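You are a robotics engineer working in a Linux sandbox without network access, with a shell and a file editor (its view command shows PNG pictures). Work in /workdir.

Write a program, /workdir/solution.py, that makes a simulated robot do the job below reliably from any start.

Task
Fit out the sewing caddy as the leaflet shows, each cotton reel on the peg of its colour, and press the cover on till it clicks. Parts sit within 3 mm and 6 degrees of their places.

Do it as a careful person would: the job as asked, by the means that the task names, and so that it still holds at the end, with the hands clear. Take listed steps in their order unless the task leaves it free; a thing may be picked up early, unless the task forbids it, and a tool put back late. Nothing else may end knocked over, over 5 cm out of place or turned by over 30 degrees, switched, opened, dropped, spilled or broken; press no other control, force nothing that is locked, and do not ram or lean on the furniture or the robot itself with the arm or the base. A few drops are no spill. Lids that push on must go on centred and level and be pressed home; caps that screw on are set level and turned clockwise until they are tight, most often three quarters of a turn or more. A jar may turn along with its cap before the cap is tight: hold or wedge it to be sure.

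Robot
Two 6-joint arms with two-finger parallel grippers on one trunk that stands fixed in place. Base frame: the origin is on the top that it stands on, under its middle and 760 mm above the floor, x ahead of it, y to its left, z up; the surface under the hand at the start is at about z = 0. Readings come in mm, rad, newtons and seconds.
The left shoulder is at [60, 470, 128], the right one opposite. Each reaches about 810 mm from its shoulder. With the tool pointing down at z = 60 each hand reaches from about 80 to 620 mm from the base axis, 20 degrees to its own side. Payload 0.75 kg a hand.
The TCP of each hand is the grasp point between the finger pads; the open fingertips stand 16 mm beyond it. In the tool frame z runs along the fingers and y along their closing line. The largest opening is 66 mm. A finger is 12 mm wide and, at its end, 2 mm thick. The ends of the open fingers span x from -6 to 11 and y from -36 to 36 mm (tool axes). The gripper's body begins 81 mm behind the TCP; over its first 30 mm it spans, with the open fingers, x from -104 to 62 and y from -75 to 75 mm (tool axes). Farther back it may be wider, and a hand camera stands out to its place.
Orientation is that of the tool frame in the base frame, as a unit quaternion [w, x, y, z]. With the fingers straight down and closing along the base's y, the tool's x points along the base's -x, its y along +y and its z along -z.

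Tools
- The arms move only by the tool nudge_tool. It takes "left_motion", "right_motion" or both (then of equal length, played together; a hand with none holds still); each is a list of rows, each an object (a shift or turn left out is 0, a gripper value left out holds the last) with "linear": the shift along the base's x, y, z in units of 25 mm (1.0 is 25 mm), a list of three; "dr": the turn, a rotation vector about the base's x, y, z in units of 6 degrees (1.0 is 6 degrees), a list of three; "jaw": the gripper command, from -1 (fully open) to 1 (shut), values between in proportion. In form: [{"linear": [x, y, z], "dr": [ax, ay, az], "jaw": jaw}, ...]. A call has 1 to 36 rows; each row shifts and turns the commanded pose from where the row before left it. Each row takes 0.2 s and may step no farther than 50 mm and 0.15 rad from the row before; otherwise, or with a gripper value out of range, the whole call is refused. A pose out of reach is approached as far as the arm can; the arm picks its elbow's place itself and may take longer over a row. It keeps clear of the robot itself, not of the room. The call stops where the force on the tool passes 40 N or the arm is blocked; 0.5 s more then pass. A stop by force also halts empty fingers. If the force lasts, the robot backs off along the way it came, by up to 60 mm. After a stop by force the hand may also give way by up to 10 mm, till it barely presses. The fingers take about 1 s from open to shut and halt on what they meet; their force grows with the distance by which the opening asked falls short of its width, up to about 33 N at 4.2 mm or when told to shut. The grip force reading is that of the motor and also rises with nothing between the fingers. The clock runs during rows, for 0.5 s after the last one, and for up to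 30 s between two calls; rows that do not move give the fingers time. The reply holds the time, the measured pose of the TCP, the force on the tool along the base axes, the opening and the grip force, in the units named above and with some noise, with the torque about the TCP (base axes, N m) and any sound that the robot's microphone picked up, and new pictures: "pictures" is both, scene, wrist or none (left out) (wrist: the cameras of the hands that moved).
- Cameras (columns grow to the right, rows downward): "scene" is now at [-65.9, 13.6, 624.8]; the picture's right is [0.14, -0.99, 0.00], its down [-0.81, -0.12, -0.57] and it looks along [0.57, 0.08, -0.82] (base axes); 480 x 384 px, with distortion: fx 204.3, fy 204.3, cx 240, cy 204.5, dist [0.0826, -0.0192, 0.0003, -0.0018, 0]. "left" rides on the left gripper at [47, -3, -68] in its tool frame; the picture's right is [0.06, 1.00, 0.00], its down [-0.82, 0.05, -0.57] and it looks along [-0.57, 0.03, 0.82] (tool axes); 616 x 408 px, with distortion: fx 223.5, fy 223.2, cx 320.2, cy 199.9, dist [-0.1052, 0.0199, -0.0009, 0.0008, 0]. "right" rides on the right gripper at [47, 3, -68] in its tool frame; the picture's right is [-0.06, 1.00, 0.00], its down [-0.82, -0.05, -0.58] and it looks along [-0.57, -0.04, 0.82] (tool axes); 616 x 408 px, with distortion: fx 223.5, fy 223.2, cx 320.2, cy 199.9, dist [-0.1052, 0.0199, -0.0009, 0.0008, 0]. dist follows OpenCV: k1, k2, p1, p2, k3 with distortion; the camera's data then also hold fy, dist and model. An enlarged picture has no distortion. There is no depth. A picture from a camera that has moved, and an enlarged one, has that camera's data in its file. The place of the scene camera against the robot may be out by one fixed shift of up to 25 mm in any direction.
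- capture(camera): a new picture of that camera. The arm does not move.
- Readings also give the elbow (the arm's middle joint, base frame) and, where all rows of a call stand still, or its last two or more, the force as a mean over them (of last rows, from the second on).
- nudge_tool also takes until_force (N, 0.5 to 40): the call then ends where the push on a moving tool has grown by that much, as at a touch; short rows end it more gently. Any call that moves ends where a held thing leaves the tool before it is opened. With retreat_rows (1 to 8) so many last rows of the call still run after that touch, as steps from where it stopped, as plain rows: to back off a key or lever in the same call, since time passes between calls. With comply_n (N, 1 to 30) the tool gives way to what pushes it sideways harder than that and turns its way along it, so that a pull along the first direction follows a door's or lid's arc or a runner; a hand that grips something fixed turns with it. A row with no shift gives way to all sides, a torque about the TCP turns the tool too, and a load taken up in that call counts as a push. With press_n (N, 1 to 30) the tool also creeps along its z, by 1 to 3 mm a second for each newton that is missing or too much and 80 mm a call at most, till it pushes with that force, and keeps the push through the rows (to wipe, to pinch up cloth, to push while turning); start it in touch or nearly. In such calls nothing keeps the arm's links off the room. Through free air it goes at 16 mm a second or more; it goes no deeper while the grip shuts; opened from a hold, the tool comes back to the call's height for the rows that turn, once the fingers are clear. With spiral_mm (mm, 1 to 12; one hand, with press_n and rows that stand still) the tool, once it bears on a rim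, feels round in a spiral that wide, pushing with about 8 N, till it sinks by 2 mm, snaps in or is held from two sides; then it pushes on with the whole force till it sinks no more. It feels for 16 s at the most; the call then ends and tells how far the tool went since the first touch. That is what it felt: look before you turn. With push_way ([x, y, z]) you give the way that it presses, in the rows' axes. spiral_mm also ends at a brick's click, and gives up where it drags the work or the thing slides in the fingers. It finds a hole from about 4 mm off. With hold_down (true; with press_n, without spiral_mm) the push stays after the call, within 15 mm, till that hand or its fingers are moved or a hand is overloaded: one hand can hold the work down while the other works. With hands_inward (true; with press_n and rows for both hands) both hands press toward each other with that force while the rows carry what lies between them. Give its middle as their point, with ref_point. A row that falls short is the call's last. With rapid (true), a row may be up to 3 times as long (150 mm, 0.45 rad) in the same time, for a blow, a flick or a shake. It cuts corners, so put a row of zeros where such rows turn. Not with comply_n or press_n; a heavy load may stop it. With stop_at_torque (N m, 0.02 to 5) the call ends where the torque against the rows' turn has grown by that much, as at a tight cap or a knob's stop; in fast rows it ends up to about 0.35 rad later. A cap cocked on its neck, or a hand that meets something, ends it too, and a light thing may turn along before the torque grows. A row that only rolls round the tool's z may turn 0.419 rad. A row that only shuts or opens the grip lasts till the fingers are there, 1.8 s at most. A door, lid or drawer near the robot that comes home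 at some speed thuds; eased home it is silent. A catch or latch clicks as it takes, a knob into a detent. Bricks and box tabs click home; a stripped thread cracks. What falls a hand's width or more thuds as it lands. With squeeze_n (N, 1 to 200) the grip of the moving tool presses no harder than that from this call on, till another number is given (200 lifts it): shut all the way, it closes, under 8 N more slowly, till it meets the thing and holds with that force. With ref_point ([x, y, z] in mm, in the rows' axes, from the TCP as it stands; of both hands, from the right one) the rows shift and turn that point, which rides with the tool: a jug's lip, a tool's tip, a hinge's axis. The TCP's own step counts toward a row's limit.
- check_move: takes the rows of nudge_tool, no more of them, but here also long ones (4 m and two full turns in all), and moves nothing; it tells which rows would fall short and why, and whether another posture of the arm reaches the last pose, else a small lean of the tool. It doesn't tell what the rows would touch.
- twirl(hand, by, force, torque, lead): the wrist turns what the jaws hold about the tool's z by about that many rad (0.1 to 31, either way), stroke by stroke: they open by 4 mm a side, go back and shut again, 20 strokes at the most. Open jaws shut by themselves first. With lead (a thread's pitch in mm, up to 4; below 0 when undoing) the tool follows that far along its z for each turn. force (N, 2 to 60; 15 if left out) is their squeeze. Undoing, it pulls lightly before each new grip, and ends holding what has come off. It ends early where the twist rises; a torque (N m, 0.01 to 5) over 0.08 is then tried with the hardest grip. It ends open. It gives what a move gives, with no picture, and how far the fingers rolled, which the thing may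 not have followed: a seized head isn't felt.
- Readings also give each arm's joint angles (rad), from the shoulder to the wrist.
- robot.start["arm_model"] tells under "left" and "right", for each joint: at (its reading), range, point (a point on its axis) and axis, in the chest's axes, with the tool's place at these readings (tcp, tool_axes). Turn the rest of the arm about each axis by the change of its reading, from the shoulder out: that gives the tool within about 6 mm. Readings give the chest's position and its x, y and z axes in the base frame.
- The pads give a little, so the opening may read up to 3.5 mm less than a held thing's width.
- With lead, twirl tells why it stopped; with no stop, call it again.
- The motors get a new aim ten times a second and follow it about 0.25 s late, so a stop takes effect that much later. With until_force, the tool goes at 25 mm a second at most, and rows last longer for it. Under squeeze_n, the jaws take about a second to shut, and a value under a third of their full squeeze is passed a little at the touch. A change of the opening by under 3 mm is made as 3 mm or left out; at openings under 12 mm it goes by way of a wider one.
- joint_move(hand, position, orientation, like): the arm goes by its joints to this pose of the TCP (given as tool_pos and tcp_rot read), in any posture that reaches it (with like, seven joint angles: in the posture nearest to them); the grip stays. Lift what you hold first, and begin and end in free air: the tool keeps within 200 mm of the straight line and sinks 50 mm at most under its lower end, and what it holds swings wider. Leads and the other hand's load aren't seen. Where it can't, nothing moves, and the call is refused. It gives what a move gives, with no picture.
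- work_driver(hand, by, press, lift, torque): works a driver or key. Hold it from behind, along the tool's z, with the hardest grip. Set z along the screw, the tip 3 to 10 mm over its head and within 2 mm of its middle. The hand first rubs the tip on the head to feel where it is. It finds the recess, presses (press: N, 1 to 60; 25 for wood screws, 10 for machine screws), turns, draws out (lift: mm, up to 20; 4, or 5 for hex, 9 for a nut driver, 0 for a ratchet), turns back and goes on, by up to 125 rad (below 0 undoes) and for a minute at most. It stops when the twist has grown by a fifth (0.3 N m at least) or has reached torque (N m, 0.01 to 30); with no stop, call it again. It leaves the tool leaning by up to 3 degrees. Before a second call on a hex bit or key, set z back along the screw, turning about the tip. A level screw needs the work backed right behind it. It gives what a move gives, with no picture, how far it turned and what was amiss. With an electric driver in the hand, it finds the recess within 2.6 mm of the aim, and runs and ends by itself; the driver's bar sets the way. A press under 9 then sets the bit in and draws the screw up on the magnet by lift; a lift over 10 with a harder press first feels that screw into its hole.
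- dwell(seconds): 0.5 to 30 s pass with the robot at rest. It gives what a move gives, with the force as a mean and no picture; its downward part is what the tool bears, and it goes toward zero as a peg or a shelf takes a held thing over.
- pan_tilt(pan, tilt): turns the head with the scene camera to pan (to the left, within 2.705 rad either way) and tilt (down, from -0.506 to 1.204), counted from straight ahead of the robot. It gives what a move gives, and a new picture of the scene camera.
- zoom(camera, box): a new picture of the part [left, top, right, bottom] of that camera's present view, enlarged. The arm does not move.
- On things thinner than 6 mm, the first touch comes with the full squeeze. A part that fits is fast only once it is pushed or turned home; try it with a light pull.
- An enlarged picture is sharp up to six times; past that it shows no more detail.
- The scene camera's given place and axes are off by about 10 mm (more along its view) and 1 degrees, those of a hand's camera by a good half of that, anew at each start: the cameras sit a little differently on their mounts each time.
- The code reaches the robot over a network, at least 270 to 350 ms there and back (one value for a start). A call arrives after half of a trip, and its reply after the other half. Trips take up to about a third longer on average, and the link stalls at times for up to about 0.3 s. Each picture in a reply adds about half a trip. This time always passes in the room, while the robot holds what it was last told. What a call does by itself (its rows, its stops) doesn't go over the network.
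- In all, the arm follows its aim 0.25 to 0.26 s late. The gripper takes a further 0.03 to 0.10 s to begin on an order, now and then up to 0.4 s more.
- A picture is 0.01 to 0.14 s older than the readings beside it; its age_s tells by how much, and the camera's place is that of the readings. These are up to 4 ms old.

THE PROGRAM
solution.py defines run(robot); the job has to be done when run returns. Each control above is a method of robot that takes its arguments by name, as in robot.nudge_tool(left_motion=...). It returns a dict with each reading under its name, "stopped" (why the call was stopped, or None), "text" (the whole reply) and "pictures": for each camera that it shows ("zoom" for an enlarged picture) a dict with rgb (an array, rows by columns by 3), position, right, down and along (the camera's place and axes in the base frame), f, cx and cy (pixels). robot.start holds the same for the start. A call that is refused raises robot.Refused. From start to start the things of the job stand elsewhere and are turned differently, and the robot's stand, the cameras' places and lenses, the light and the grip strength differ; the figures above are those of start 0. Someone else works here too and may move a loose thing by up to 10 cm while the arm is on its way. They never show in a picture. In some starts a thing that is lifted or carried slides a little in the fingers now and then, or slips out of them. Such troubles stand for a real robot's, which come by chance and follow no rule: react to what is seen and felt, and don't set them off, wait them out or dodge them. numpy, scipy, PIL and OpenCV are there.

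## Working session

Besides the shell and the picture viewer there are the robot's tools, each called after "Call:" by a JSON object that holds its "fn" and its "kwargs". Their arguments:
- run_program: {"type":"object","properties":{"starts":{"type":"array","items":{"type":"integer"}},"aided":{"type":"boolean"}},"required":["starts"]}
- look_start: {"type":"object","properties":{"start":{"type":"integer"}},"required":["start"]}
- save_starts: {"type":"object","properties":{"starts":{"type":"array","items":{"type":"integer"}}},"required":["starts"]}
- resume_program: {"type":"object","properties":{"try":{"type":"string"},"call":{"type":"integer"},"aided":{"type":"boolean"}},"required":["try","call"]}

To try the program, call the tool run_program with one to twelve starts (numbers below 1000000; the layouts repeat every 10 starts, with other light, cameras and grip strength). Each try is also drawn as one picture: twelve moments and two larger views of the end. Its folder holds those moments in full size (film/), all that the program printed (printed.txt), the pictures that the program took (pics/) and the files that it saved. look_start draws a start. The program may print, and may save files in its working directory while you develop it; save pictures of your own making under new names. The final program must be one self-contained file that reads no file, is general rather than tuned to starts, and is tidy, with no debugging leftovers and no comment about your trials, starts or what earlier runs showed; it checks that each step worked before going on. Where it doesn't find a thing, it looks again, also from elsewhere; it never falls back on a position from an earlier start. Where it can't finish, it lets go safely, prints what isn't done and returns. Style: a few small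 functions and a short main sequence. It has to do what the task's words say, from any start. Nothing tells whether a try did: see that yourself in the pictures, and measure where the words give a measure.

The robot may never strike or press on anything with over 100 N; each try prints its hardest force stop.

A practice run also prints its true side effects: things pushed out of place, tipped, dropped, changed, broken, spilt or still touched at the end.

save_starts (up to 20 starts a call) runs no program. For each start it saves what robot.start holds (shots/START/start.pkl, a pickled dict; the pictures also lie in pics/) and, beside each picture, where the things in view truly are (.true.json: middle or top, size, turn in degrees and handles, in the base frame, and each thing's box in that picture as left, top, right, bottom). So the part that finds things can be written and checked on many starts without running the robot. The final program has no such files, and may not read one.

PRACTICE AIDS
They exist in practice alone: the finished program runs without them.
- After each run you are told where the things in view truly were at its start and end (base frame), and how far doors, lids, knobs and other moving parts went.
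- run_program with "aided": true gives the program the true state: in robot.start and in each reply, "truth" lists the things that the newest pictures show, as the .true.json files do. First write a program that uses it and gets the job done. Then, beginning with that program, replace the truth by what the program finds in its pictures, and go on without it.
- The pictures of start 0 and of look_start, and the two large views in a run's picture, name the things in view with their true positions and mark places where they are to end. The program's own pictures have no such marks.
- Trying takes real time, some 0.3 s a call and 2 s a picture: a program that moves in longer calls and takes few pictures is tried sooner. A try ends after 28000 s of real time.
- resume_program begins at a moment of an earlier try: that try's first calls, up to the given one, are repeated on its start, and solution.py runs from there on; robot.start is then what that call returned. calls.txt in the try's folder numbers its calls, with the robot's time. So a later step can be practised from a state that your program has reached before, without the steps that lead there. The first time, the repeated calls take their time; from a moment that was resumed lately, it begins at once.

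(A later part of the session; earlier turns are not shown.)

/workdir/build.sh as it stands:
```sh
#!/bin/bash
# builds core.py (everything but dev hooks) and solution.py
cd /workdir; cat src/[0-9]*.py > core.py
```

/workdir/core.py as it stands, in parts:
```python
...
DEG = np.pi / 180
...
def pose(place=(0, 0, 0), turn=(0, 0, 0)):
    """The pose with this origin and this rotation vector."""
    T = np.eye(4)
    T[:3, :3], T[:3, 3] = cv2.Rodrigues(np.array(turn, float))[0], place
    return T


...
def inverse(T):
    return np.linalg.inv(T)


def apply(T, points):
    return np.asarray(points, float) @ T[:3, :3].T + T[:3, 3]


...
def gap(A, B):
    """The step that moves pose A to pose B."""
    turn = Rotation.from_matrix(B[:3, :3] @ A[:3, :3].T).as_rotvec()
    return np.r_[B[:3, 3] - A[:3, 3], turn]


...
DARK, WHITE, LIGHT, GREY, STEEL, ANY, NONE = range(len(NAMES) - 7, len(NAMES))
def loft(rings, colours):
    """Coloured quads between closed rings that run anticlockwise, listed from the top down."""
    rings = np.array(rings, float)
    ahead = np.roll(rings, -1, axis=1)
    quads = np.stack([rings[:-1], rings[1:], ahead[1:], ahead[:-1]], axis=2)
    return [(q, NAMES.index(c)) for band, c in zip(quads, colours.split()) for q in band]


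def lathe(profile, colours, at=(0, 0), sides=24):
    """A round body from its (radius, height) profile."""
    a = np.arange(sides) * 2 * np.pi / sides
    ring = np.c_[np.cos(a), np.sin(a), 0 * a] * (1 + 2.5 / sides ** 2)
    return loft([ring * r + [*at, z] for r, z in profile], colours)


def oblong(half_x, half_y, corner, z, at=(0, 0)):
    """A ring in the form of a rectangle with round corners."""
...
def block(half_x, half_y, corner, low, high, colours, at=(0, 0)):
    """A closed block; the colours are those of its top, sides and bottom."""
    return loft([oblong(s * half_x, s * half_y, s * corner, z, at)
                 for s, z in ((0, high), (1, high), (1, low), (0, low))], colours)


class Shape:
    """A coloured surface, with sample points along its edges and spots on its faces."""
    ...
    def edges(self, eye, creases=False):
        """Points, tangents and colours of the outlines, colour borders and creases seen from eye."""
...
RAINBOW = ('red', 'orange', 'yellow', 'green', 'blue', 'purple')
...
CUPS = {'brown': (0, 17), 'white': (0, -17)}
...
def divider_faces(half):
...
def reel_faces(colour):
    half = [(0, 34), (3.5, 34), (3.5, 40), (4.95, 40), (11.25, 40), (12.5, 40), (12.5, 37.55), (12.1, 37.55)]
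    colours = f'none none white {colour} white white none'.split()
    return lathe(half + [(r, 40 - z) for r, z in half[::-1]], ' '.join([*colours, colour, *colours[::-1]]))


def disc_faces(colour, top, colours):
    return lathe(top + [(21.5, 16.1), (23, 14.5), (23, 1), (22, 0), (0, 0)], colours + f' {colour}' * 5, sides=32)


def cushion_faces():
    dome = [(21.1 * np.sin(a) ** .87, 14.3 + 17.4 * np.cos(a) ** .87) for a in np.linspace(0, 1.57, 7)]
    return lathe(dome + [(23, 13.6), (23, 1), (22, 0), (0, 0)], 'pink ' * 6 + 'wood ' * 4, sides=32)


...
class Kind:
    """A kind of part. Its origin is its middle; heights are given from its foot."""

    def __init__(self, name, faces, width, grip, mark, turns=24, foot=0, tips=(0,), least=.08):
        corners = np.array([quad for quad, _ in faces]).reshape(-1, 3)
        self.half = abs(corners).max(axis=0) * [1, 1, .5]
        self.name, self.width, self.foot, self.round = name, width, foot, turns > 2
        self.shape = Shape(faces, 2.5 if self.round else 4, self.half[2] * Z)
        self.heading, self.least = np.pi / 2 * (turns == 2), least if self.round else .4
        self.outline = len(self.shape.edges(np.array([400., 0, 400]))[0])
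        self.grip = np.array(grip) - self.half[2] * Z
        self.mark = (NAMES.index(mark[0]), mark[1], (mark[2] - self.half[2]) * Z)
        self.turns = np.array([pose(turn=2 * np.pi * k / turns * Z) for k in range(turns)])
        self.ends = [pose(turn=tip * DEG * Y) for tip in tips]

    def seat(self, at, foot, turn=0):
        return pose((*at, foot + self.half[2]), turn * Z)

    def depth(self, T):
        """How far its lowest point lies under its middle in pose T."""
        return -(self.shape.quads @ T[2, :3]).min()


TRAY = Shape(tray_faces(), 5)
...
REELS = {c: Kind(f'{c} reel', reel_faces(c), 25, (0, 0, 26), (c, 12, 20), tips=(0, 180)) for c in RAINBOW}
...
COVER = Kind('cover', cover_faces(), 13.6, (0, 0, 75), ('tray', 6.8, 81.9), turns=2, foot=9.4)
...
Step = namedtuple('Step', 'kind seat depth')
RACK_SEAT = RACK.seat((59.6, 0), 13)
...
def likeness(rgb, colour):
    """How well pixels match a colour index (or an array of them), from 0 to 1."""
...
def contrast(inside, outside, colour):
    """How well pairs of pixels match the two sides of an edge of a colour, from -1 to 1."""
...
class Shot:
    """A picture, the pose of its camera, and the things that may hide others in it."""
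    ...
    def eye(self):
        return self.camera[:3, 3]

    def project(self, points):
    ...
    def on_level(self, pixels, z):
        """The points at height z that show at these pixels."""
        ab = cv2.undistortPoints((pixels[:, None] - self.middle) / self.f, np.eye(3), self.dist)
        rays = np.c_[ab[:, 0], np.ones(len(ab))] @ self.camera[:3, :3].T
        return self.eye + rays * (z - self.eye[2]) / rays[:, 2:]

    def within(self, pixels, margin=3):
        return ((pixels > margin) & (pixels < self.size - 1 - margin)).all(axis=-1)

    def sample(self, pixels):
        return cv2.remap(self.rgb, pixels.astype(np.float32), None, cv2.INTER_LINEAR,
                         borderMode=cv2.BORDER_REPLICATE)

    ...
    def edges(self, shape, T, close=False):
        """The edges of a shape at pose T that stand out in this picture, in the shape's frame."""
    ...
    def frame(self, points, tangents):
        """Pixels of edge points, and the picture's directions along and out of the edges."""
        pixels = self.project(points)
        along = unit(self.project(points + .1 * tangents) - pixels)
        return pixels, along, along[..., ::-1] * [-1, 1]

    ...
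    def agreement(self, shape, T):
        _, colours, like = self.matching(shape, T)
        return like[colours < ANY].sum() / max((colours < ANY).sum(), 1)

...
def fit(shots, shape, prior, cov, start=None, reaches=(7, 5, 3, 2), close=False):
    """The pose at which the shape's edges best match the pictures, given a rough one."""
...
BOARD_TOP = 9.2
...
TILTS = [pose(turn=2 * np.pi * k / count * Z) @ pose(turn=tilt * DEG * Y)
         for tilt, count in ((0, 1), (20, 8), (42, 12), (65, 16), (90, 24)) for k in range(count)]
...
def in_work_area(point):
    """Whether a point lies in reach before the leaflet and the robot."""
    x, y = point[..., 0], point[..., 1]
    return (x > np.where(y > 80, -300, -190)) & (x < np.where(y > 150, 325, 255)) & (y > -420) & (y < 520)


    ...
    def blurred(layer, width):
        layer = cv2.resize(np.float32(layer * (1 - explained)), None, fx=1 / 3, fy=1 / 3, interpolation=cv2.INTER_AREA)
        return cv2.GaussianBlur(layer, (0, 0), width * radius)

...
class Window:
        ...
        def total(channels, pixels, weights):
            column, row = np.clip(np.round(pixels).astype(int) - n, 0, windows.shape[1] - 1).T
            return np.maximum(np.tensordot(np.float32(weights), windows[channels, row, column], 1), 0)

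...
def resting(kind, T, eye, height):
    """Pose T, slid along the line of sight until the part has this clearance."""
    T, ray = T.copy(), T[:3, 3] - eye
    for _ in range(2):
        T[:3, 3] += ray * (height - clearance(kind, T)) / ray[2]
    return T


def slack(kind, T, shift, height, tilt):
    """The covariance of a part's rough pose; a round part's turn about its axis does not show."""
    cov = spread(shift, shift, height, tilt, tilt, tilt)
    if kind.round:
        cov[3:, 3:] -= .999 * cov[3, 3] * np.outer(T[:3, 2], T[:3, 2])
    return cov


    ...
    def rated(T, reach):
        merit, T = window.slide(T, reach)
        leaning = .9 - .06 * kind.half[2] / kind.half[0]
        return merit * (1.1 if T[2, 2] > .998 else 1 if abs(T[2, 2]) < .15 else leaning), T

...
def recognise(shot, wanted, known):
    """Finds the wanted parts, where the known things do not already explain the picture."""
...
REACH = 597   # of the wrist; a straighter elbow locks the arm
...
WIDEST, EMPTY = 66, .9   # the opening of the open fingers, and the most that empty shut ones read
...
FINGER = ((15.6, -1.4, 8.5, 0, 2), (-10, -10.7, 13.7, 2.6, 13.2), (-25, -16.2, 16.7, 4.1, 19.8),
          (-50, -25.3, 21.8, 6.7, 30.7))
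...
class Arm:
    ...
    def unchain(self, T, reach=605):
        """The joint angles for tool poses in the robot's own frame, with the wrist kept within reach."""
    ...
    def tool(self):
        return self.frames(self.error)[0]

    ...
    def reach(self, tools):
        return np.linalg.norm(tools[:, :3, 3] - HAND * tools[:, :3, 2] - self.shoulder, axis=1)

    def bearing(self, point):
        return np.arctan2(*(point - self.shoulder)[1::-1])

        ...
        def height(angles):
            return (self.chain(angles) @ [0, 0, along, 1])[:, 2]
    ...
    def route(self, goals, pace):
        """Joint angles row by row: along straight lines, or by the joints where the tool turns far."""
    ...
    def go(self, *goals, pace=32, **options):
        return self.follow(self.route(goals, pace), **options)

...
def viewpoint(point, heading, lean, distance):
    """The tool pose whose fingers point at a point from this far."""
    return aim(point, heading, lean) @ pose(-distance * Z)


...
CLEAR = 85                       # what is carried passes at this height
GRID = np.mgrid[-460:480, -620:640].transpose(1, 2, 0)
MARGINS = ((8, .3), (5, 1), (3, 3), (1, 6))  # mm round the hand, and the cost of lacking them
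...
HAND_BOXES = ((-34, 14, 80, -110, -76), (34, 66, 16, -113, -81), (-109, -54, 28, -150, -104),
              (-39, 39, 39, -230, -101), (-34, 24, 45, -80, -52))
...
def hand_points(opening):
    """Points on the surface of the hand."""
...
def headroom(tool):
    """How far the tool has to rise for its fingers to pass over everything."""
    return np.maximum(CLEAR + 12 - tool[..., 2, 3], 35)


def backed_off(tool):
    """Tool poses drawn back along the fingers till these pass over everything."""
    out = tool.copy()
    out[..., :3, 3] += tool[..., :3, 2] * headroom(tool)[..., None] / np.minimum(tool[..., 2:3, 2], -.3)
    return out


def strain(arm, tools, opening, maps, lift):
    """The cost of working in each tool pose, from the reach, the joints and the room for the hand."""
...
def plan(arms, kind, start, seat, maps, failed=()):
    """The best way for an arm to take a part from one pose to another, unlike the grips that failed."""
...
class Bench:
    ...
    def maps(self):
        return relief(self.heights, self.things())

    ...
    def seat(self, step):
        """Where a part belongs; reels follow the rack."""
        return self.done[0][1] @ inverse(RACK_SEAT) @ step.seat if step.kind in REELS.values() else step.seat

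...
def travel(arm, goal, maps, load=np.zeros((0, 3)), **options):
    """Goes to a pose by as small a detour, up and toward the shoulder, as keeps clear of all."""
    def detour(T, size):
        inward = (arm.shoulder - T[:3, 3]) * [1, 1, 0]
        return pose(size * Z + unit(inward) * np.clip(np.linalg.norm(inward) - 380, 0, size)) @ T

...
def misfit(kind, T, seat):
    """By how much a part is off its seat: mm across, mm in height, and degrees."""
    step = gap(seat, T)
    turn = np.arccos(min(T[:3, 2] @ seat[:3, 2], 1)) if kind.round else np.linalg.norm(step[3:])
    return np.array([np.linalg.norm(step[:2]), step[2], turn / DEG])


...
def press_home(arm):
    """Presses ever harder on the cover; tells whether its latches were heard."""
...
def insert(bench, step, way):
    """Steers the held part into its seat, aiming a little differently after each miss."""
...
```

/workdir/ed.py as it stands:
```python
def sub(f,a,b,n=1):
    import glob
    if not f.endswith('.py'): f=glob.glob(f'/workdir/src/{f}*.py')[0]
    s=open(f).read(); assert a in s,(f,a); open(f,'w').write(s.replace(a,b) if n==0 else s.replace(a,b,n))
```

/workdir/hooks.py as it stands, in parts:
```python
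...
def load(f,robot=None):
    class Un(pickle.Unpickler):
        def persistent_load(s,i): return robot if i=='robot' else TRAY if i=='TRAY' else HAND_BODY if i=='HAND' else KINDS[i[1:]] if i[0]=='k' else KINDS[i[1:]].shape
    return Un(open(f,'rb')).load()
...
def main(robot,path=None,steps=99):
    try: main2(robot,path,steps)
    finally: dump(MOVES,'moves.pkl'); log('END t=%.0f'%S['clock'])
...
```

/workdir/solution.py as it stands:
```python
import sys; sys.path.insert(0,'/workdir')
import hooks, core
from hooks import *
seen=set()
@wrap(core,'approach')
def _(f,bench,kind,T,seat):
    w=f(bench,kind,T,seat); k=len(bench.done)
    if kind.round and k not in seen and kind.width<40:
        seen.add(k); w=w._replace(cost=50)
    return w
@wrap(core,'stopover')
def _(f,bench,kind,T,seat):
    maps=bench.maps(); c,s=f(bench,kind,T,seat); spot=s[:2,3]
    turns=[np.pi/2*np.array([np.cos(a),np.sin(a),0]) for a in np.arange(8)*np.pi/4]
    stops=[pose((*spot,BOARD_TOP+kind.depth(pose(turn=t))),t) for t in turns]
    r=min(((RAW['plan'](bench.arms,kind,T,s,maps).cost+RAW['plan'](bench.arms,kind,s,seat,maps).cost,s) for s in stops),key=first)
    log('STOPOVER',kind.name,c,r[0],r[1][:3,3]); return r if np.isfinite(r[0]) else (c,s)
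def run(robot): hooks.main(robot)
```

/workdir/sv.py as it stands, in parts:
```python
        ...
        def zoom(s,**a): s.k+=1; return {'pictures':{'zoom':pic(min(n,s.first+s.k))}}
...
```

```bash
cd /workdir; for f in src/*.py; do awk -v f=$f 'length>100 {print substr(f,5,2) ":" NR ": " $0}' $f; done
```

```text
10:10:     'gold': (39, 8, .5, .9), 'brown': (24, 6.5, .36, .78), 'wood': (33, 8, .28, .58), 'sky': (195, 25, .17, .55),
10:12:     'light': (0, 999, -1, .24), 'grey': (0, 999, -1, .27), 'steel': (0, 999, -1, .42), 'any': (0, 999, -1, 2),
10:89:         """Points, tangents and colours of the outlines, colour borders and creases seen from eye."""
10:94:         seen = front[self.face] & (crease | np.where(front[self.other], mine < others, self.convex > 0))
20:22:         faces += lathe([(0, top), (tip, top), (radius, top - 2.6), (radius, 18.9), (pad, 18.9), (pad, 13)],
20:41:     side = [*((y, 0) for y in along), (half, 3), (half, 22), *((y, 22) for y in along[::-1]), (15, 35)]
20:44:     return loft([np.insert(ring, 0, x, axis=1) for x, ring in ((1.5, core), (1.5, outline), (-1.5, outline), (-1.5, core))],
20:49:     shoulder = [(8.6 * (1 - np.sin(a)), 51.9 + 8.6 * np.cos(a)) for a in np.linspace(0, np.pi / 2, 4)]
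20:51:     faces = loft([oblong(0, 0, 0, 60.5), *rings], 'any ' * 5) + block(6.8, 49.6, 2, 75, 81.9, 'tray ' * 3)
20:59:     half = [(0, 34), (3.5, 34), (3.5, 40), (4.95, 40), (11.25, 40), (12.5, 40), (12.5, 37.55), (12.1, 37.55)]
20:61:     return lathe(half + [(r, 40 - z) for r, z in half[::-1]], ' '.join([*colours, colour, *colours[::-1]]))
20:65:     return lathe(top + [(21.5, 16.1), (23, 14.5), (23, 1), (22, 0), (0, 0)], colours + f' {colour}' * 5, sides=32)
20:69:     dome = [(21.1 * np.sin(a) ** .87, 14.3 + 17.4 * np.cos(a) ** .87) for a in np.linspace(0, 1.57, 7)]
20:73: CHALK = lathe([(0, 58), (2, 58), (7.5, 44), (7.5, 2.8), (5.5, 0), (0, 0)], 'sky sky white white white')
20:76: THIMBLE = lathe([(0, 22), (6.02, 22), (7.82, 18.85), (9, 3.5), (9.6, 2), (9.1, 0), (0, 0)], 'brass ' * 5 + 'any')
20:106: REELS = {c: Kind(f'{c} reel', reel_faces(c), 25, (0, 0, 26), (c, 12, 20), tips=(0, 180)) for c in RAINBOW}
20:107: SHORT = Kind('short divider', divider_faces(57), 3, (0, 0, 27), ('grey', 1.5, 22), turns=2, foot=9.4, tips=(0, 6, -6))
20:109: WHEEL = Kind('needle wheel', disc_faces('red', [(0, 16.3), (4, 16.3), (20, 16.3)], 'red rose'), 46, (0, 0, 11), ('rose', 18, 16))
20:111: TAPE = Kind('tape measure', disc_faces('yellow', [(0, 17.1), (7, 17.1), (7, 16.1)], 'white white'), 46, (0, 0, 11), ('yellow', 20, 10))
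20:127:     *(Step(kind, kind.seat(CUPS[c], 13), 15.8) for kind, c in ((PENCIL, 'white'), (NEEDLES, 'brown'))),
30:21:                      [-step, np.maximum(plain, like * step), like * step, like * abs(step) ** .5], plain)
30:30:         self.rgb = cv2.GaussianBlur(np.float32(rgb * (gains + burnt * (max(gains) - gains))), (0, 0), .7)
30:65:         """A small picture that looks right at a point, at scale px to the mm and half mm each way."""
30:73:         patch = Shot({'rgb': rgb, 'f': scale * np.linalg.norm(point - self.eye), 'cx': n, 'cy': n}, camera)
30:133:         return steps[1 + k[1]] + np.clip(fine, -.25, .25), (score[k] > .04) & self.within(pixels), out
30:142:             pixels, _, out = self.frame(points[use] @ turns + some[:, None, :3, 3], tangents[use] @ turns)
30:143:             score = contrast(self.sample(pixels - width * out), self.sample(pixels + width * out), colours[use])
35:19:     return (x > np.where(y > 80, -300, -190)) & (x < np.where(y > 150, 325, 255)) & (y > -420) & (y < 520)
35:45:     return likeness(rgb, colour) * (np.minimum(rgb.max(axis=2) / 150, 1) ** 2 if colour in (WHITE, GREY) else 1)
35:51:         layer = cv2.resize(np.float32(layer * (1 - explained)), None, fx=1 / 3, fy=1 / 3, interpolation=cv2.INTER_AREA)
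35:60:         response = blurred(abs(edges), .75) - np.hypot(blurred(edges.real, .75), blurred(edges.imag, .75))
35:86:             return np.maximum(np.tensordot(np.float32(weights), windows[channels, row, column], 1), 0)
35:100:         merit *= total(2 + colour, self.shot.project(apply(T, shape.spot[seen])), weight / weight.sum()) ** 1.5
35:135:     rough = [rated(resting(kind, pose(point - T[:3, :3] @ kind.mark[2]) @ T, shot.eye, height), reach)
35:141:             found = fit([shot.patch(T[:3, 3], 45, 1.6)], kind.shape, T, slack(kind, T, 4, 2, 8 if k else .2),
35:158:     grid = np.array([(side * beside + x, y, 0) for side in (1, -1) for x in (-2, 0, 2) for y in range(-84, 85, 4)])
35:162:             for turn in np.arange(2 // len(kind.turns)) * np.pi + np.arctan2(*(b - a)[1::-1]) + np.pi / 2:
35:171:             yield found.share * shot.agreement(kind.shape, found.pose) * in_work_area(found.pose[:3, 3]), found.pose
40:60:     pictures = [robot.zoom(camera='scene', box=[int(v) for v in np.r_[corner, corner + tile]])['pictures']['zoom']
40:103:         """The joint angles for tool poses in the robot's own frame, with the wrist kept within reach."""
40:116:         return self.unchain(inverse(pose(self.error[:3]) @ self.base) @ goals, REACH) - self.error[3:9]
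40:142:         self.reading = pose(reply[f'{self.side}_tool_pos'], Rotation.from_quat([*xyz, w]).as_rotvec())
40:162:         """Goes to these joint angles by the robot's own way, after which the commanded pose is known."""
40:172:         """Joint angles row by row: along straight lines, or by the joints where the tool turns far."""
40:193:         """Follows rows of joint angles, leading each joint by its sag and friction; tells of a stop."""
40:195:                                           func=lambda lead, step: np.clip(lead + step / .001, -1, 1)))
40:224:         """Brings a point of the tool a short way to its place in the goal, and the tool to its heading.
40:226:         This is done by the wrist, which has little friction; the shoulder helps to change the height.
40:241:         """Brings a point of the tool, and a span each side of it, to the goal; tells if it is near."""
40:280:         """Updates the errors from a picture of the caddy or of the fingers; tells if they were seen."""
50:33:             middle, size, angle = cv2.minAreaRect(np.float32(wide.on_level(outline[:, 0], 25)[:, :2]))
50:55:         arm.go(viewpoint((0, -30 * inward, 20), bearing + inward * turn * DEG, lean * DEG, distance))
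55:12:                    for face in block((x1 - x0) / 2, y, 5, z0, z1, 'dark ' * 3, ((x0 + x1) / 2, 0))], 20)
55:18:     x0, x1, y0, y1 = (np.interp(-z, *np.array(FINGER)[:, [0, k]].T * [[-1], [1]]) for k in range(1, 5))
55:24:         points.append(box[(box == box.min(axis=(0, 1, 2))).any(axis=-1) | (box == box.max(axis=(0, 1, 2))).any(axis=-1)])
55:56:         cv2.fillConvexPoly(tops, np.int32(8 * (quad[:, :2] - GRID[0, 0])[:, ::-1]), quad[:, 2].max(), shift=3)
55:58:                        cv2.getStructuringElement(cv2.MORPH_ELLIPSE, (2 * r + 1,) * 2)) for r, _ in MARGINS]
55:64:     cells = np.clip(np.round(points[..., :2] - GRID[0, 0]), 0, np.array(GRID.shape[:2]) - 1).astype(int)
55:65:     return np.array([(points[..., 2] - heights[cells[..., 0], cells[..., 1]]).min(axis=1) for heights in maps])
55:76:     out[..., :3, 3] += tool[..., :3, 2] * headroom(tool)[..., None] / np.minimum(tool[..., 2:3, 2], -.3)
55:81:     """The cost of working in each tool pose, from the reach, the joints and the room for the hand."""
55:87:         cost += np.where(able, (np.maximum(reach - 540, 0) / 70) ** 2 + q ** 2 @ [0, 0, 0, .05, 0, .02], np.inf)
55:101:     """The best way for an arm to take a part from one pose to another, unlike the grips that failed."""
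55:108:             pick, put = (strain(arm, T @ grasp, min(kind.width + spare, WIDEST), maps, CLEAR + kind.half[2] - T[0, 2, 3])
60:28:         """Corrects the head's pose from one of its pictures, as the tray has some play in its jig."""
60:44:         return self.done[0][1] @ inverse(RACK_SEAT) @ step.seat if step.kind in REELS.values() else step.seat
60:47:         """Looks over the whole bench with the arms out of the way; the next part's pose may be known."""
60:61:         """Seeks a part that the head does not see with the hands' cameras, from place after place."""
60:66:             views = np.array([viewpoint((x, y, 0), arm.bearing((x, y, 0)), lean * DEG, 190) for lean in range(-10, 60, 10)])
60:83:     """A part's pose from close pictures: sought in a coarse copy of the first, then fitted in all."""
70:13:     paths = [arm.route([detour(arm.tool, size), detour(goal, size), goal], 32) for size in (30, 60, 120)]
70:47:         if np.linalg.norm(gap(arm.tool, backed_off(way.start @ way.grasp)) * [1, 1, 1, 60, 60, 60]) < 25:
70:107:     travel(way.arm, above @ way.grasp, bench.maps(), apply(inverse(way.grasp), kind.shape.quads[::3, 0]))
70:111:     """Lowers a part's foot in short steps while it gets on and stays in line; gives the height left."""
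70:136:     aims = np.random.default_rng(0).normal(size=(6 if kind.round else 15, 6)) * [.7, .7, 0, 0, 0, .7 / max(span, 50)]
70:150:             if (misfit(kind, arm.tool @ held, seat) < allowed).all() and (kind is not COVER or press_home(arm)):
70:157:     """Calibrates the arm in the posture in which it will set the cover on, as that hides the caddy."""
70:181:         view = viewpoint(seat[:3, 3], arm.bearing(seat[:3, 3]) + turn * DEG, 20 * DEG, 75 + kind.half[1] / 3)
70:198:     """The cost of going by way of the free part of the board, and the best pose for the part there."""
70:202:     turns = [0 * Z] + [np.pi / 2 * np.array([np.cos(a), np.sin(a), 0]) for a in np.arange(8) * np.pi / 4]
70:204:     return min(((plan(bench.arms, kind, T, stop, maps).cost + plan(bench.arms, kind, stop, seat, maps).cost, stop)
90:36:     """Tries a step of the leaflet until it is done, with a new look at everything after each trouble."""
```

```bash
cd /workdir; rm -rf src_032; cp -r src src_032; cp core.py keep/core_032.py; cat > e.py <<'EOF'
import glob
E={}
def at(f,n,new,count=1): E.setdefault(f,[]).append((n,count,new))
at('10',10,"""    'gold': (39, 8, .5, .9), 'brown': (24, 6.5, .36, .78), 'wood': (33, 8, .28, .58),
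    'sky': (195, 25, .17, .55), 'tray': (207, 11, .45, 2), 'dark': (0, 999, -1, 2),
    'white': (0, 999, -1, .24), 'light': (0, 999, -1, .24), 'grey': (0, 999, -1, .27),
    'steel': (0, 999, -1, .42), 'any': (0, 999, -1, 2), 'none': (0, -999, -1, 2)}""",4)
at('10',89,'''        """Points, tangents and colours of the outlines, borders and creases seen from eye."""''')
at('10',94,"""        border = np.where(front[self.other], mine < others, self.convex > 0)
        seen = front[self.face] & (crease | border)""")
at('20',22,"""        profile = [(0, top), (tip, top), (radius, top - 2.6), (radius, 18.9), (pad, 18.9)]
        faces += lathe(profile + [(pad, 13)], 'white white white any none', at)""",2)
at('20',41,"""    side = [*((y, 0) for y in along), (half, 3), (half, 22),
            *((y, 22) for y in along[::-1]), (15, 35)]""")
at('20',44,"""    rings = ((1.5, core), (1.5, outline), (-1.5, outline), (-1.5, core))
    return loft([np.insert(ring, 0, x, axis=1) for x, ring in rings], 'grey ' * 3)""",2)
at('20',49,"""    shoulder = [(8.6 * (1 - np.sin(a)), 51.9 + 8.6 * np.cos(a)) for a in np.arange(4) * 30 * DEG]""")
at('20',51,"""    faces = loft([oblong(0, 0, 0, 60.5), *rings], 'any ' * 5)
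    faces += block(6.8, 49.6, 2, 75, 81.9, 'tray ' * 3)""")
at('20',59,"""    half = [(0, 34), (3.5, 34), (3.5, 40), (4.95, 40), (11.25, 40), (12.5, 40), (12.5, 37.55),
            (12.1, 37.55)]""")
at('20',61,"""    return lathe(half + [(r, 40 - z) for r, z in half[::-1]],
                 ' '.join([*colours, colour, *colours[::-1]]))""")
at('20',65,"""    body = [(21.5, 16.1), (23, 14.5), (23, 1), (22, 0), (0, 0)]
    return lathe(top + body, colours + f' {colour}' * 5, sides=32)""")
at('20',69,"""    dome = [(21.1 * np.sin(a) ** .87, 14.3 + 17.4 * np.cos(a) ** .87)
            for a in np.linspace(0, 1.57, 7)]""")
at('20',73,"""WHEEL_FACES = disc_faces('red', [(0, 16.3), (4, 16.3), (20, 16.3)], 'red rose')
TAPE_FACES = disc_faces('yellow', [(0, 17.1), (7, 17.1), (7, 16.1)], 'white white')
CHALK_FACES = lathe([(0, 58), (2, 58), (7.5, 44), (7.5, 2.8), (5.5, 0), (0, 0)],
                    'sky sky white white white')
CASE_FACES = lathe([(0, 56), (5.8, 56), (7.5, 54), (7.5, 30.1), (7.5, 25.9), (7.5, 2), (5.8, 0),
                    (0, 0)], 'brown brown brown gold brown brown brown')
THIMBLE_FACES = lathe([(0, 22), (6.02, 22), (7.82, 18.85), (9, 3.5), (9.6, 2), (9.1, 0), (0, 0)],
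                      'brass brass brass brass brass any')
BOBBIN_FACES = lathe([(0, 12), (3, 12), (10.3, 12), (10.3, 10.9), (9.4, 10.9), (9.4, 1.1),
                      (10.3, 1.1), (10.3, 0), (3, 0), (0, 0)],
                     'dark steel steel none grey none steel steel dark')""",6)
at('20',82,'''    """A kind of part. Its origin is its middle; heights are given from its foot.

    It is gripped at the point grip, where it is width wide. It is sought by its mark (a colour,
    with the radius and height at which that shows) and has to match with a merit of least.
    It fits in so many turns about its axis, and tipped by any of the tips (degrees).
    """''')
at('20',106,"""REELS = {c: Kind(f'{c} reel', reel_faces(c), 25, (0, 0, 26), (c, 12, 20), tips=(0, 180))
         for c in RAINBOW}
SHORT = Kind('short divider', divider_faces(57), 3, (0, 0, 27), ('grey', 1.5, 22), turns=2,
             foot=9.4, tips=(0, 6, -6))
LONG = Kind('long divider', divider_faces(126), 3, (0, 0, 27), ('grey', 1.5, 22), turns=2, foot=9.4)
WHEEL = Kind('needle wheel', WHEEL_FACES, 46, (0, 0, 11), ('rose', 18, 16))
CUSHION = Kind('pin cushion', cushion_faces(), 46, (0, 0, 11), ('pink', 18, 22))
TAPE = Kind('tape measure', TAPE_FACES, 46, (0, 0, 11), ('yellow', 20, 10))
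CHALK = Kind('chalk pencil', CHALK_FACES, 15, (0, 0, 37), ('sky', 5, 49), least=.14)
CASE = Kind('needle case', CASE_FACES, 15, (0, 0, 38), ('brown', 8, 28), tips=(0, 180), least=.15)
THIMBLE = Kind('thimble', THIMBLE_FACES, 17, (0, 0, 11), ('brass', 8, 11))
BOBBIN = Kind('bobbin', BOBBIN_FACES, 20, (0, 0, 7), ('grey', 9, 6), tips=(0, 180), least=.24)""",10)
at('20',127,"""    Step(CHALK, CHALK.seat(CUPS['white'], 13), 15.8),
    Step(CASE, CASE.seat(CUPS['brown'], 13), 15.8),""")
at('30',20,"""    white, grey = np.maximum(plain, like * step), like * abs(step) ** .5
    return np.select([colour == DARK, colour == WHITE, colour == LIGHT, colour >= GREY],
                     [-step, white, like * step, grey], plain)""",2)
at('30',30,"""        rgb = np.float32(rgb * (gains + burnt * (max(gains) - gains)))
        self.rgb = cv2.GaussianBlur(rgb, (0, 0), .7)""")
at('30',65,'''        """A small picture that looks right at a point: half mm each way, scale px to the mm."""''')
at('30',73,"""        f = scale * np.linalg.norm(point - self.eye)
        patch = Shot({'rgb': rgb, 'f': f, 'cx': n, 'cy': n}, camera)""")
at('30',133,"""        found = (score[k] > .04) & self.within(pixels)
        return steps[1 + k[1]] + np.clip(fine, -.25, .25), found, out""")
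at('30',141,"""            turns, places = some[:, :3, :3].transpose(0, 2, 1), some[:, None, :3, 3]
            pixels, _, out = self.frame(points[use] @ turns + places, tangents[use] @ turns)
            inside, outside = self.sample(pixels - width * out), self.sample(pixels + width * out)
            score = contrast(inside, outside, colours[use])""",3)
at('35',19,"""    near, far = np.where(y > 80, -300, -190), np.where(y > 150, 325, 255)
    return (x > near) & (x < far) & (y > -420) & (y < 520)""")
at('35',45,"""    bright = np.minimum(rgb.max(axis=2) / 150, 1) ** 2 if colour in (WHITE, GREY) else 1
    return likeness(rgb, colour) * bright""")
at('35',51,"""        layer = cv2.resize(np.float32(layer * (1 - explained)), None, fx=1 / 3, fy=1 / 3,
                           interpolation=cv2.INTER_AREA)""")
at('35',60,"""        aligned = np.hypot(blurred(edges.real, .75), blurred(edges.imag, .75))
        response = blurred(abs(edges), .75) - aligned""")
at('35',85,"""            us, vs = np.clip(np.round(pixels).astype(int) - n, 0, windows.shape[1] - 1).T
            return np.maximum(np.tensordot(np.float32(weights), windows[channels, vs, us], 1), 0)""",2)
at('35',100,"""        pixels = self.shot.project(apply(T, shape.spot[seen]))
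        merit *= total(2 + colour, pixels, weight / weight.sum()) ** 1.5
        merit *= min(len(out) / self.kind.outline, 1) ** .5
        v, u = np.unravel_index(merit.argmax(), merit.shape)
        return merit.max(), pose(self.shot.camera[:3, :2] @ [u - n, v - n] / self.scale) @ T""",4)
at('35',135,"""    guesses = [pose(point - T[:3, :3] @ kind.mark[2]) @ T for T in TILTS]
    rough = [rated(resting(kind, T, shot.eye, height), reach) for T in guesses]""",2)
at('35',141,"""            cov = slack(kind, T, 4, 2, 8 if k else .2)
            found = fit([shot.patch(T[:3, 3], 45, 1.6)], kind.shape, T, cov, reaches=(4, 3, 2, 2))""",2)
at('35',158,"""    grid = np.array([(side * beside + x, y, 0)
                     for side in (1, -1) for x in (-2, 0, 2) for y in range(-84, 85, 4)])""")
at('35',162,"""            across = np.arctan2(*(b - a)[1::-1]) + np.pi / 2
            for turn in across + np.arange(2 // len(kind.turns)) * np.pi:""")
at('35',171,"""            merit = found.share * shot.agreement(kind.shape, found.pose)
            yield merit * in_work_area(found.pose[:3, 3]), found.pose""")
at('40',60,"""    boxes = [[int(v) for v in np.r_[corner, corner + tile]]
             for corner in itertools.product(*map(np.linspace, low, high, counts))]
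    pictures = [robot.zoom(camera='scene', box=box)['pictures']['zoom'] for box in boxes]""",2)
at('40',103,'''        """The joint angles for tool poses in the robot's own frame, with the wrist in reach."""''')
at('40',116,"""        own = inverse(pose(self.error[:3]) @ self.base) @ goals
        return self.unchain(own, REACH) - self.error[3:9]""")
at('40',142,"""        turn = Rotation.from_quat([*xyz, w]).as_rotvec()
        self.reading = pose(reply[f'{self.side}_tool_pos'], turn)""")
at('40',162,'''        """Goes to these joint angles by the robot's own way; the commanded pose is then known."""''')
at('40',172,'''        """Joint angles row by row: along straight lines, or by the joints in a wide turn."""''')
at('40',193,'''        """Follows rows of joint angles, leading each by its sag and friction; tells of a stop."""
        leads = [np.zeros(6)]
        for step in np.diff(path, axis=0):
            leads.append(np.clip(leads[-1] + step / .001, -1, 1))''',3)
at('40',224,'''        """Brings a point of the tool a short way to the goal, and the tool to its heading.

        This is done by the wrist, which has little friction; the shoulder helps with the height.''',3)
at('40',241,'''        """Brings a point of the tool, and a span each side of it, to the goal; tells if near."""''')
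at('40',280,'''        """Updates the errors from a picture of the caddy or the fingers; tells if they showed."""''')
at('50',33,"""            corners = np.float32(wide.on_level(outline[:, 0], 25)[:, :2])
            middle, size, angle = cv2.minAreaRect(corners)""")
at('50',55,"""        heading = bearing + inward * turn * DEG
        arm.go(viewpoint((0, -30 * inward, 20), heading, lean * DEG, distance))""")
at('55',11,"""HAND_BODY = Shape([face for x0, x1, y, z0, z1 in HAND_BOXES for face in
                   block((x1 - x0) / 2, y, 5, z0, z1, 'dark ' * 3, ((x0 + x1) / 2, 0))], 20)
BOARD_CUPS = ((215, 245), (215, 305))   # two holders that are fixed to the board""",2)
at('55',18,"""    sections = np.array(FINGER).T
    x0, x1, y0, y1 = (np.interp(-z, -sections[0], values) for values in sections[1:])""")
at('55',24,"""        low, high = box.min(axis=(0, 1, 2)), box.max(axis=(0, 1, 2))
        points.append(box[((box == low) | (box == high)).any(axis=-1)])""")
at('55',32,"""    bodies = [(at, 11, 24) for at in BOARD_CUPS] + [(arms[0].base[:2, 3], 60, 700)]""")
at('55',56,"""        corners = np.int32(8 * (quad[:, :2] - GRID[0, 0])[:, ::-1])
        cv2.fillConvexPoly(tops, corners, quad[:, 2].max(), shift=3)
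    return [cv2.dilate(np.float32(np.maximum(tops, heights)) + r / 4,
                       cv2.getStructuringElement(cv2.MORPH_ELLIPSE, (2 * r + 1,) * 2))
            for r, _ in MARGINS]""",3)
at('55',64,"""    cells = np.clip(np.round(points[..., :2] - GRID[0, 0]), 0, np.array(GRID.shape[:2]) - 1)
    i, j = np.moveaxis(cells.astype(int), -1, 0)
    return np.array([(points[..., 2] - heights[i, j]).min(axis=1) for heights in maps])""",2)
at('55',75,"""    out, along = tool.copy(), tool[..., :3, 2]
    out[..., :3, 3] += along * headroom(tool)[..., None] / np.minimum(along[..., 2:], -.3)""",2)
at('55',81,'''    """The cost of working in each tool pose, from reach, joints and the room for the hand."""''')
at('55',87,"""        effort = (np.maximum(reach - 540, 0) / 70) ** 2 + q ** 2 @ [0, 0, 0, .05, 0, .02]
        cost += np.where(able, effort, np.inf)""")
at('55',101,'''    """The best way to take a part from one pose to another, unlike the grips that failed."""''')
at('55',108,"""            pick, put = (strain(arm, T @ grasp, min(kind.width + spare, WIDEST), maps,
                                CLEAR + kind.half[2] - T[0, 2, 3])""")
at('60',28,'''        """Corrects the head's pose from its picture, as the tray has some play in its jig."""''')
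at('60',44,"""        if step.kind in REELS.values():
            return self.done[0][1] @ inverse(RACK_SEAT) @ step.seat
        return step.seat""")
at('60',47,'''        """Looks over the whole bench with the arms away; the next part's pose may be known."""''')
at('60',61,'''        """Seeks a part that the head does not see with the hands' cameras, place after place."""''')
at('60',66,"""            views = np.array([viewpoint((x, y, 0), arm.bearing((x, y, 0)), lean * DEG, 190)
                              for lean in range(-10, 60, 10)])""")
at('60',83,'''    """A part's pose from close pictures: sought in a coarse copy of one, then fitted in all."""''')
at('70',13,"""    paths = [arm.route([detour(arm.tool, size), detour(goal, size), goal], 32)
             for size in (30, 60, 120)]""")
at('70',47,"""        rest = gap(arm.tool, backed_off(way.start @ way.grasp))
        if np.linalg.norm(rest * [1, 1, 1, 60, 60, 60]) < 25:""")
at('70',107,"""    load = apply(inverse(way.grasp), kind.shape.quads[::3, 0])
    travel(way.arm, above @ way.grasp, bench.maps(), load)""")
at('70',111,'''    """Lowers a part's foot in short steps while it gets on in line; gives the height left."""''')
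at('70',136,"""    aims = np.random.default_rng(0).normal(size=(6 if kind.round else 15, 6))
    aims *= [.7, .7, 0, 0, 0, .7 / max(span, 50)]""")
at('70',150,"""            seated = (misfit(kind, arm.tool @ held, seat) < allowed).all()
            if seated and (kind is not COVER or press_home(arm)):""")
at('70',157,'''    """Calibrates the arm in its posture for the cover, which will then hide the caddy."""''')
at('70',181,"""        heading = arm.bearing(seat[:3, 3]) + turn * DEG
        view = viewpoint(seat[:3, 3], heading, 20 * DEG, 75 + kind.half[1] / 3)""")
at('70',198,'''    """The cost of going by way of the board's free part, and the best pose for the part there."""
    def cost(stop):
        return sum(plan(bench.arms, kind, *leg, maps).cost for leg in ((T, stop), (stop, seat)))
''')
at('70',202,"""    ways = [pose()] + [pose(turn=k * np.pi / 4 * Z) @ pose(turn=np.pi / 2 * Y) for k in range(8)]
    stops = [pose((*spot, BOARD_TOP + kind.depth(way))) @ way for way in ways]
    return min(((cost(stop), stop) for stop in stops), key=first)""",4)
at('90',36,'''    """Tries a step of the leaflet until it is done, looking at all anew after each trouble."""''')
for f,eds in E.items():
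    p=glob.glob(f'src/{f}*.py')[0]; L=open(p).read().split('\n')
    for n,c,new in sorted(eds,reverse=True): L[n-1:n-1+c]=new.split('\n')
    open(p,'w').write('\n'.join(L))
EOF
python e.py; ./build.sh; awk 'length>100' core.py; diff <(cat src_032/*.py) core.py | grep '^<' | awk 'length<=102' | cut -c1-110
```

```text
<     'tray': (207, 11, .45, 2), 'dark': (0, 999, -1, 2), 'white': (0, 999, -1, .24),
<     'none': (0, -999, -1, 2)}
<                        'white white white any none', at)
<                 'grey ' * 3)
< CASE = lathe([(0, 56), (5.8, 56), (7.5, 54), (7.5, 30.1), (7.5, 25.9), (7.5, 2), (5.8, 0), (0, 0)],
<              'brown brown brown gold brown brown brown')
< BOBBIN = lathe([(0, 12), (3, 12), (10.3, 12), (10.3, 10.9), (9.4, 10.9), (9.4, 1.1), (10.3, 1.1),
<                 (10.3, 0), (3, 0), (0, 0)], 'dark steel steel none grey none steel steel dark')
<     """A kind of part. Its origin is its middle; heights are given from its foot."""
< PENCIL = Kind('chalk pencil', CHALK, 15, (0, 0, 37), ('sky', 5, 49), least=.14)
< NEEDLES = Kind('needle case', CASE, 15, (0, 0, 38), ('brown', 8, 28), tips=(0, 180), least=.15)
< THIMBLE = Kind('thimble', THIMBLE, 17, (0, 0, 11), ('brass', 8, 11))
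< BOBBIN = Kind('bobbin', BOBBIN, 20, (0, 0, 7), ('grey', 9, 6), tips=(0, 180), least=.24)
<             turns = some[:, :3, :3].transpose(0, 2, 1)
<             column, row = np.clip(np.round(pixels).astype(int) - n, 0, windows.shape[1] - 1).T
<         row, column = np.unravel_index(merit.argmax(), merit.shape)
<         return merit.max(), pose(self.shot.camera[:3, :2] @ [column - n, row - n] / self.scale) @ T
<              for T in TILTS]
<                         reaches=(4, 3, 2, 2))
<                 for corner in itertools.product(*map(np.linspace, low, high, counts))]
<         leads = list(itertools.accumulate(np.diff(path, axis=0), initial=np.zeros(6),
< HAND_BODY = Shape([face for x0, x1, y, z0, z1 in HAND_BOXES
<     bodies = [((215, 245), 11, 24), ((215, 305), 11, 24), (arms[0].base[:2, 3], 60, 700)]
<     out = tool.copy()
<     stops = [pose((*spot, BOARD_TOP + kind.depth(pose(turn=turn))), turn) for turn in turns]
<                 for stop in stops), key=first)
```

```bash
cd /workdir; cat > t53.py <<'EOF'
import importlib.util, numpy as np, pickle, glob, cv2
def mod(p,n):
    s=importlib.util.spec_from_file_location(n,p); m=importlib.util.module_from_spec(s); s.loader.exec_module(m); return m
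A,B=mod('keep/core_032.py','A'),mod('core.py','B')
for a,b in zip(A.LEAFLET,B.LEAFLET):
    assert np.allclose(a.kind.shape.quads,b.kind.shape.quads) and (a.kind.shape.colour==b.kind.shape.colour).all() and np.allclose(a.seat,b.seat) and a.depth==b.depth and a.kind.name==b.kind.name and a.kind.least==b.kind.least and np.allclose(a.kind.grip,b.kind.grip)
assert np.allclose(A.TRAY.quads,B.TRAY.quads) and A.NAMES==B.NAMES and (A.RANGES==B.RANGES).all() and np.allclose(A.hand_points(30),B.hand_points(30))
import hooks
d,wanted,known=hooks.load(sorted(glob.glob('runs/030_start44/survey_*.pkl'))[0]); rgb=np.float32(cv2.imread(sorted(glob.glob('runs/030_start44/survey_*.jpg'))[0])[...,::-1])
R=[]
for M in (A,B):
    s=M.Shot.__new__(M.Shot); s.__dict__.update(d); s.rgb=rgb; s.blockers=[]
    f,_=M.recognise(s,[x.kind for x in M.LEAFLET],[(M.TRAY,np.eye(4))]); R.append(np.array([T for _,T in f]))
print(R[0].shape,abs(R[0]-R[1]).max())
EOF
export OMP_NUM_THREADS=1 OPENBLAS_NUM_THREADS=1; python t53.py; python fz.py edge 12 | tail -5
cat > solution.py <<'EOF'
import sys; sys.path.insert(0,'/workdir')
import stress
def run(robot): stress.main(robot, lambda k:'carry', lambda k:k in (1,3,5,10,11,12,13,14,15,16,17,18))
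EOF
```

```text
(20, 4, 4) 0.0
49 16 bobbin [262. 255.] direct 9.2 via 2.1 lying [ 17. 232.] stop
edge {'direct': 11, 'stop': 1} 28s
```

Call:
{"fn": "run_program", "kwargs": {"starts": [1022,1036]}}

```text
start 1022: the program ran to its end; ended at 5206 s after 3007 calls; force stops 0; side effects: none; picture: runs/033_start1022/film.png
truly, at the start (base frame, mm): reel rack middle [408.0, 65.0, 35.0], turned -90.0 degrees; red cotton reel middle [392.0, 242.0, 29.0], turned -90.0 degrees; orange cotton reel middle [491.0, 266.0, 29.0], turned 14.0 degrees; yellow cotton reel middle [325.0, 242.0, 29.0], turned -90.0 degrees; green cotton reel middle [416.0, 419.0, 12.0], turned -176.0 degrees; blue cotton reel middle [348.0, 365.0, 29.0], turned 33.0 degrees; purple cotton reel middle [377.0, 319.0, 29.0], turned 66.0 degrees; long divider middle [460.0, 65.0, 27.0], turned -90.0 degrees; short divider middle [490.0, 140.0, 27.0], turned -90.0 degrees; short divider middle [490.0, -10.0, 27.0], turned -90.0 degrees; needle wheel middle [58.0, 222.0, 9.0], turned 55.0 degrees; tape measure middle [195.0, 242.0, 18.0], turned -90.0 degrees; pin cushion middle [325.0, 302.0, 25.0], turned -90.0 degrees; brass thimble middle [195.0, 302.0, 20.0], turned -90.0 degrees; white bobbin middle [206.0, 455.0, 6.0], turned -126.0 degrees; white bobbin middle [256.0, 293.0, 15.0], turned -80.0 degrees
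truly, at the end (base frame, mm): reel rack middle [323.0, 64.0, 31.0], turned -91.0 degrees; red cotton reel middle [328.0, 164.0, 41.0], turned 116.0 degrees; orange cotton reel middle [327.0, 123.0, 41.0], turned -46.0 degrees; yellow cotton reel middle [266.0, 176.0, 25.0], turned -92.0 degrees; green cotton reel middle [327.0, 43.0, 41.0], turned -61.0 degrees; blue cotton reel middle [444.0, 61.0, 21.0], turned 176.0 degrees; purple cotton reel middle [325.0, -37.0, 41.0], turned 36.0 degrees; long divider middle [296.0, 64.0, 31.0], turned -92.0 degrees; short divider middle [232.0, 22.0, 31.0], turned 0.0 degrees; short divider middle [239.0, 106.0, 31.0], turned 0.0 degrees; needle wheel middle [212.0, 150.0, 28.0], turned 102.0 degrees; tape measure middle [213.0, -2.0, 33.0], turned -170.0 degrees; pin cushion middle [213.0, 63.0, 35.0], turned 180.0 degrees; brass thimble middle [266.0, 150.0, 30.0], turned -105.0 degrees; white bobbin middle [265.0, -21.0, 25.0], turned 53.0 degrees; white bobbin middle [250.0, 66.0, 26.0], turned 130.0 degrees

start 1036: the program ran to its end; ended at 9328 s after 5649 calls; force stops 0; side effects: none; picture: runs/033_start1036/film.png
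truly, at the start (base frame, mm): reel rack middle [458.0, 15.0, 35.0], turned -90.0 degrees; red cotton reel middle [442.0, 192.0, 29.0], turned -90.0 degrees; orange cotton reel middle [510.0, 192.0, 29.0], turned -90.0 degrees; yellow cotton reel middle [375.0, 192.0, 29.0], turned -90.0 degrees; green cotton reel middle [473.0, 361.0, 12.0], turned 0.0 degrees; blue cotton reel middle [237.0, 426.0, 20.0], turned 80.0 degrees; purple cotton reel middle [476.0, 263.0, 29.0], turned 82.0 degrees; long divider middle [510.0, 15.0, 27.0], turned -90.0 degrees; short divider middle [540.0, 90.0, 27.0], turned -90.0 degrees; short divider middle [540.0, -60.0, 27.0], turned -90.0 degrees; needle wheel middle [400.0, 420.0, 9.0], turned -55.0 degrees; tape measure middle [245.0, 192.0, 18.0], turned -90.0 degrees; pin cushion middle [375.0, 252.0, 25.0], turned -90.0 degrees; brass thimble middle [245.0, 252.0, 20.0], turned -90.0 degrees; white bobbin middle [81.0, 207.0, 6.0], turned 64.0 degrees; white bobbin middle [304.0, 239.0, 15.0], turned 119.0 degrees
truly, at the end (base frame, mm): reel rack middle [372.0, 14.0, 31.0], turned -90.0 degrees; red cotton reel middle [376.0, 114.0, 41.0], turned -154.0 degrees; orange cotton reel middle [377.0, 74.0, 41.0], turned -136.0 degrees; yellow cotton reel middle [336.0, 81.0, 25.0], turned 180.0 degrees; green cotton reel middle [376.0, -6.0, 41.0], turned 128.0 degrees; blue cotton reel middle [361.0, -40.0, 33.0], turned -5.0 degrees; purple cotton reel middle [376.0, -86.0, 41.0], turned 49.0 degrees; long divider middle [511.0, 15.0, 27.0], turned -90.0 degrees; short divider middle [286.0, 57.0, 31.0], turned 0.0 degrees; short divider middle [292.0, -26.0, 31.0], turned 175.0 degrees; needle wheel middle [332.0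, 274.0, 18.0], turned -114.0 degrees; tape measure middle [247.0, 49.0, 44.0], turned 144.0 degrees; pin cushion middle [266.0, 3.0, 36.0], turned -160.0 degrees; brass thimble middle [312.0, 98.0, 30.0], turned -116.0 degrees; white bobbin middle [299.0, -58.0, 19.0], turned 75.0 degrees; white bobbin middle [314.0, -72.0, 25.0], turned 116.0 degrees
```

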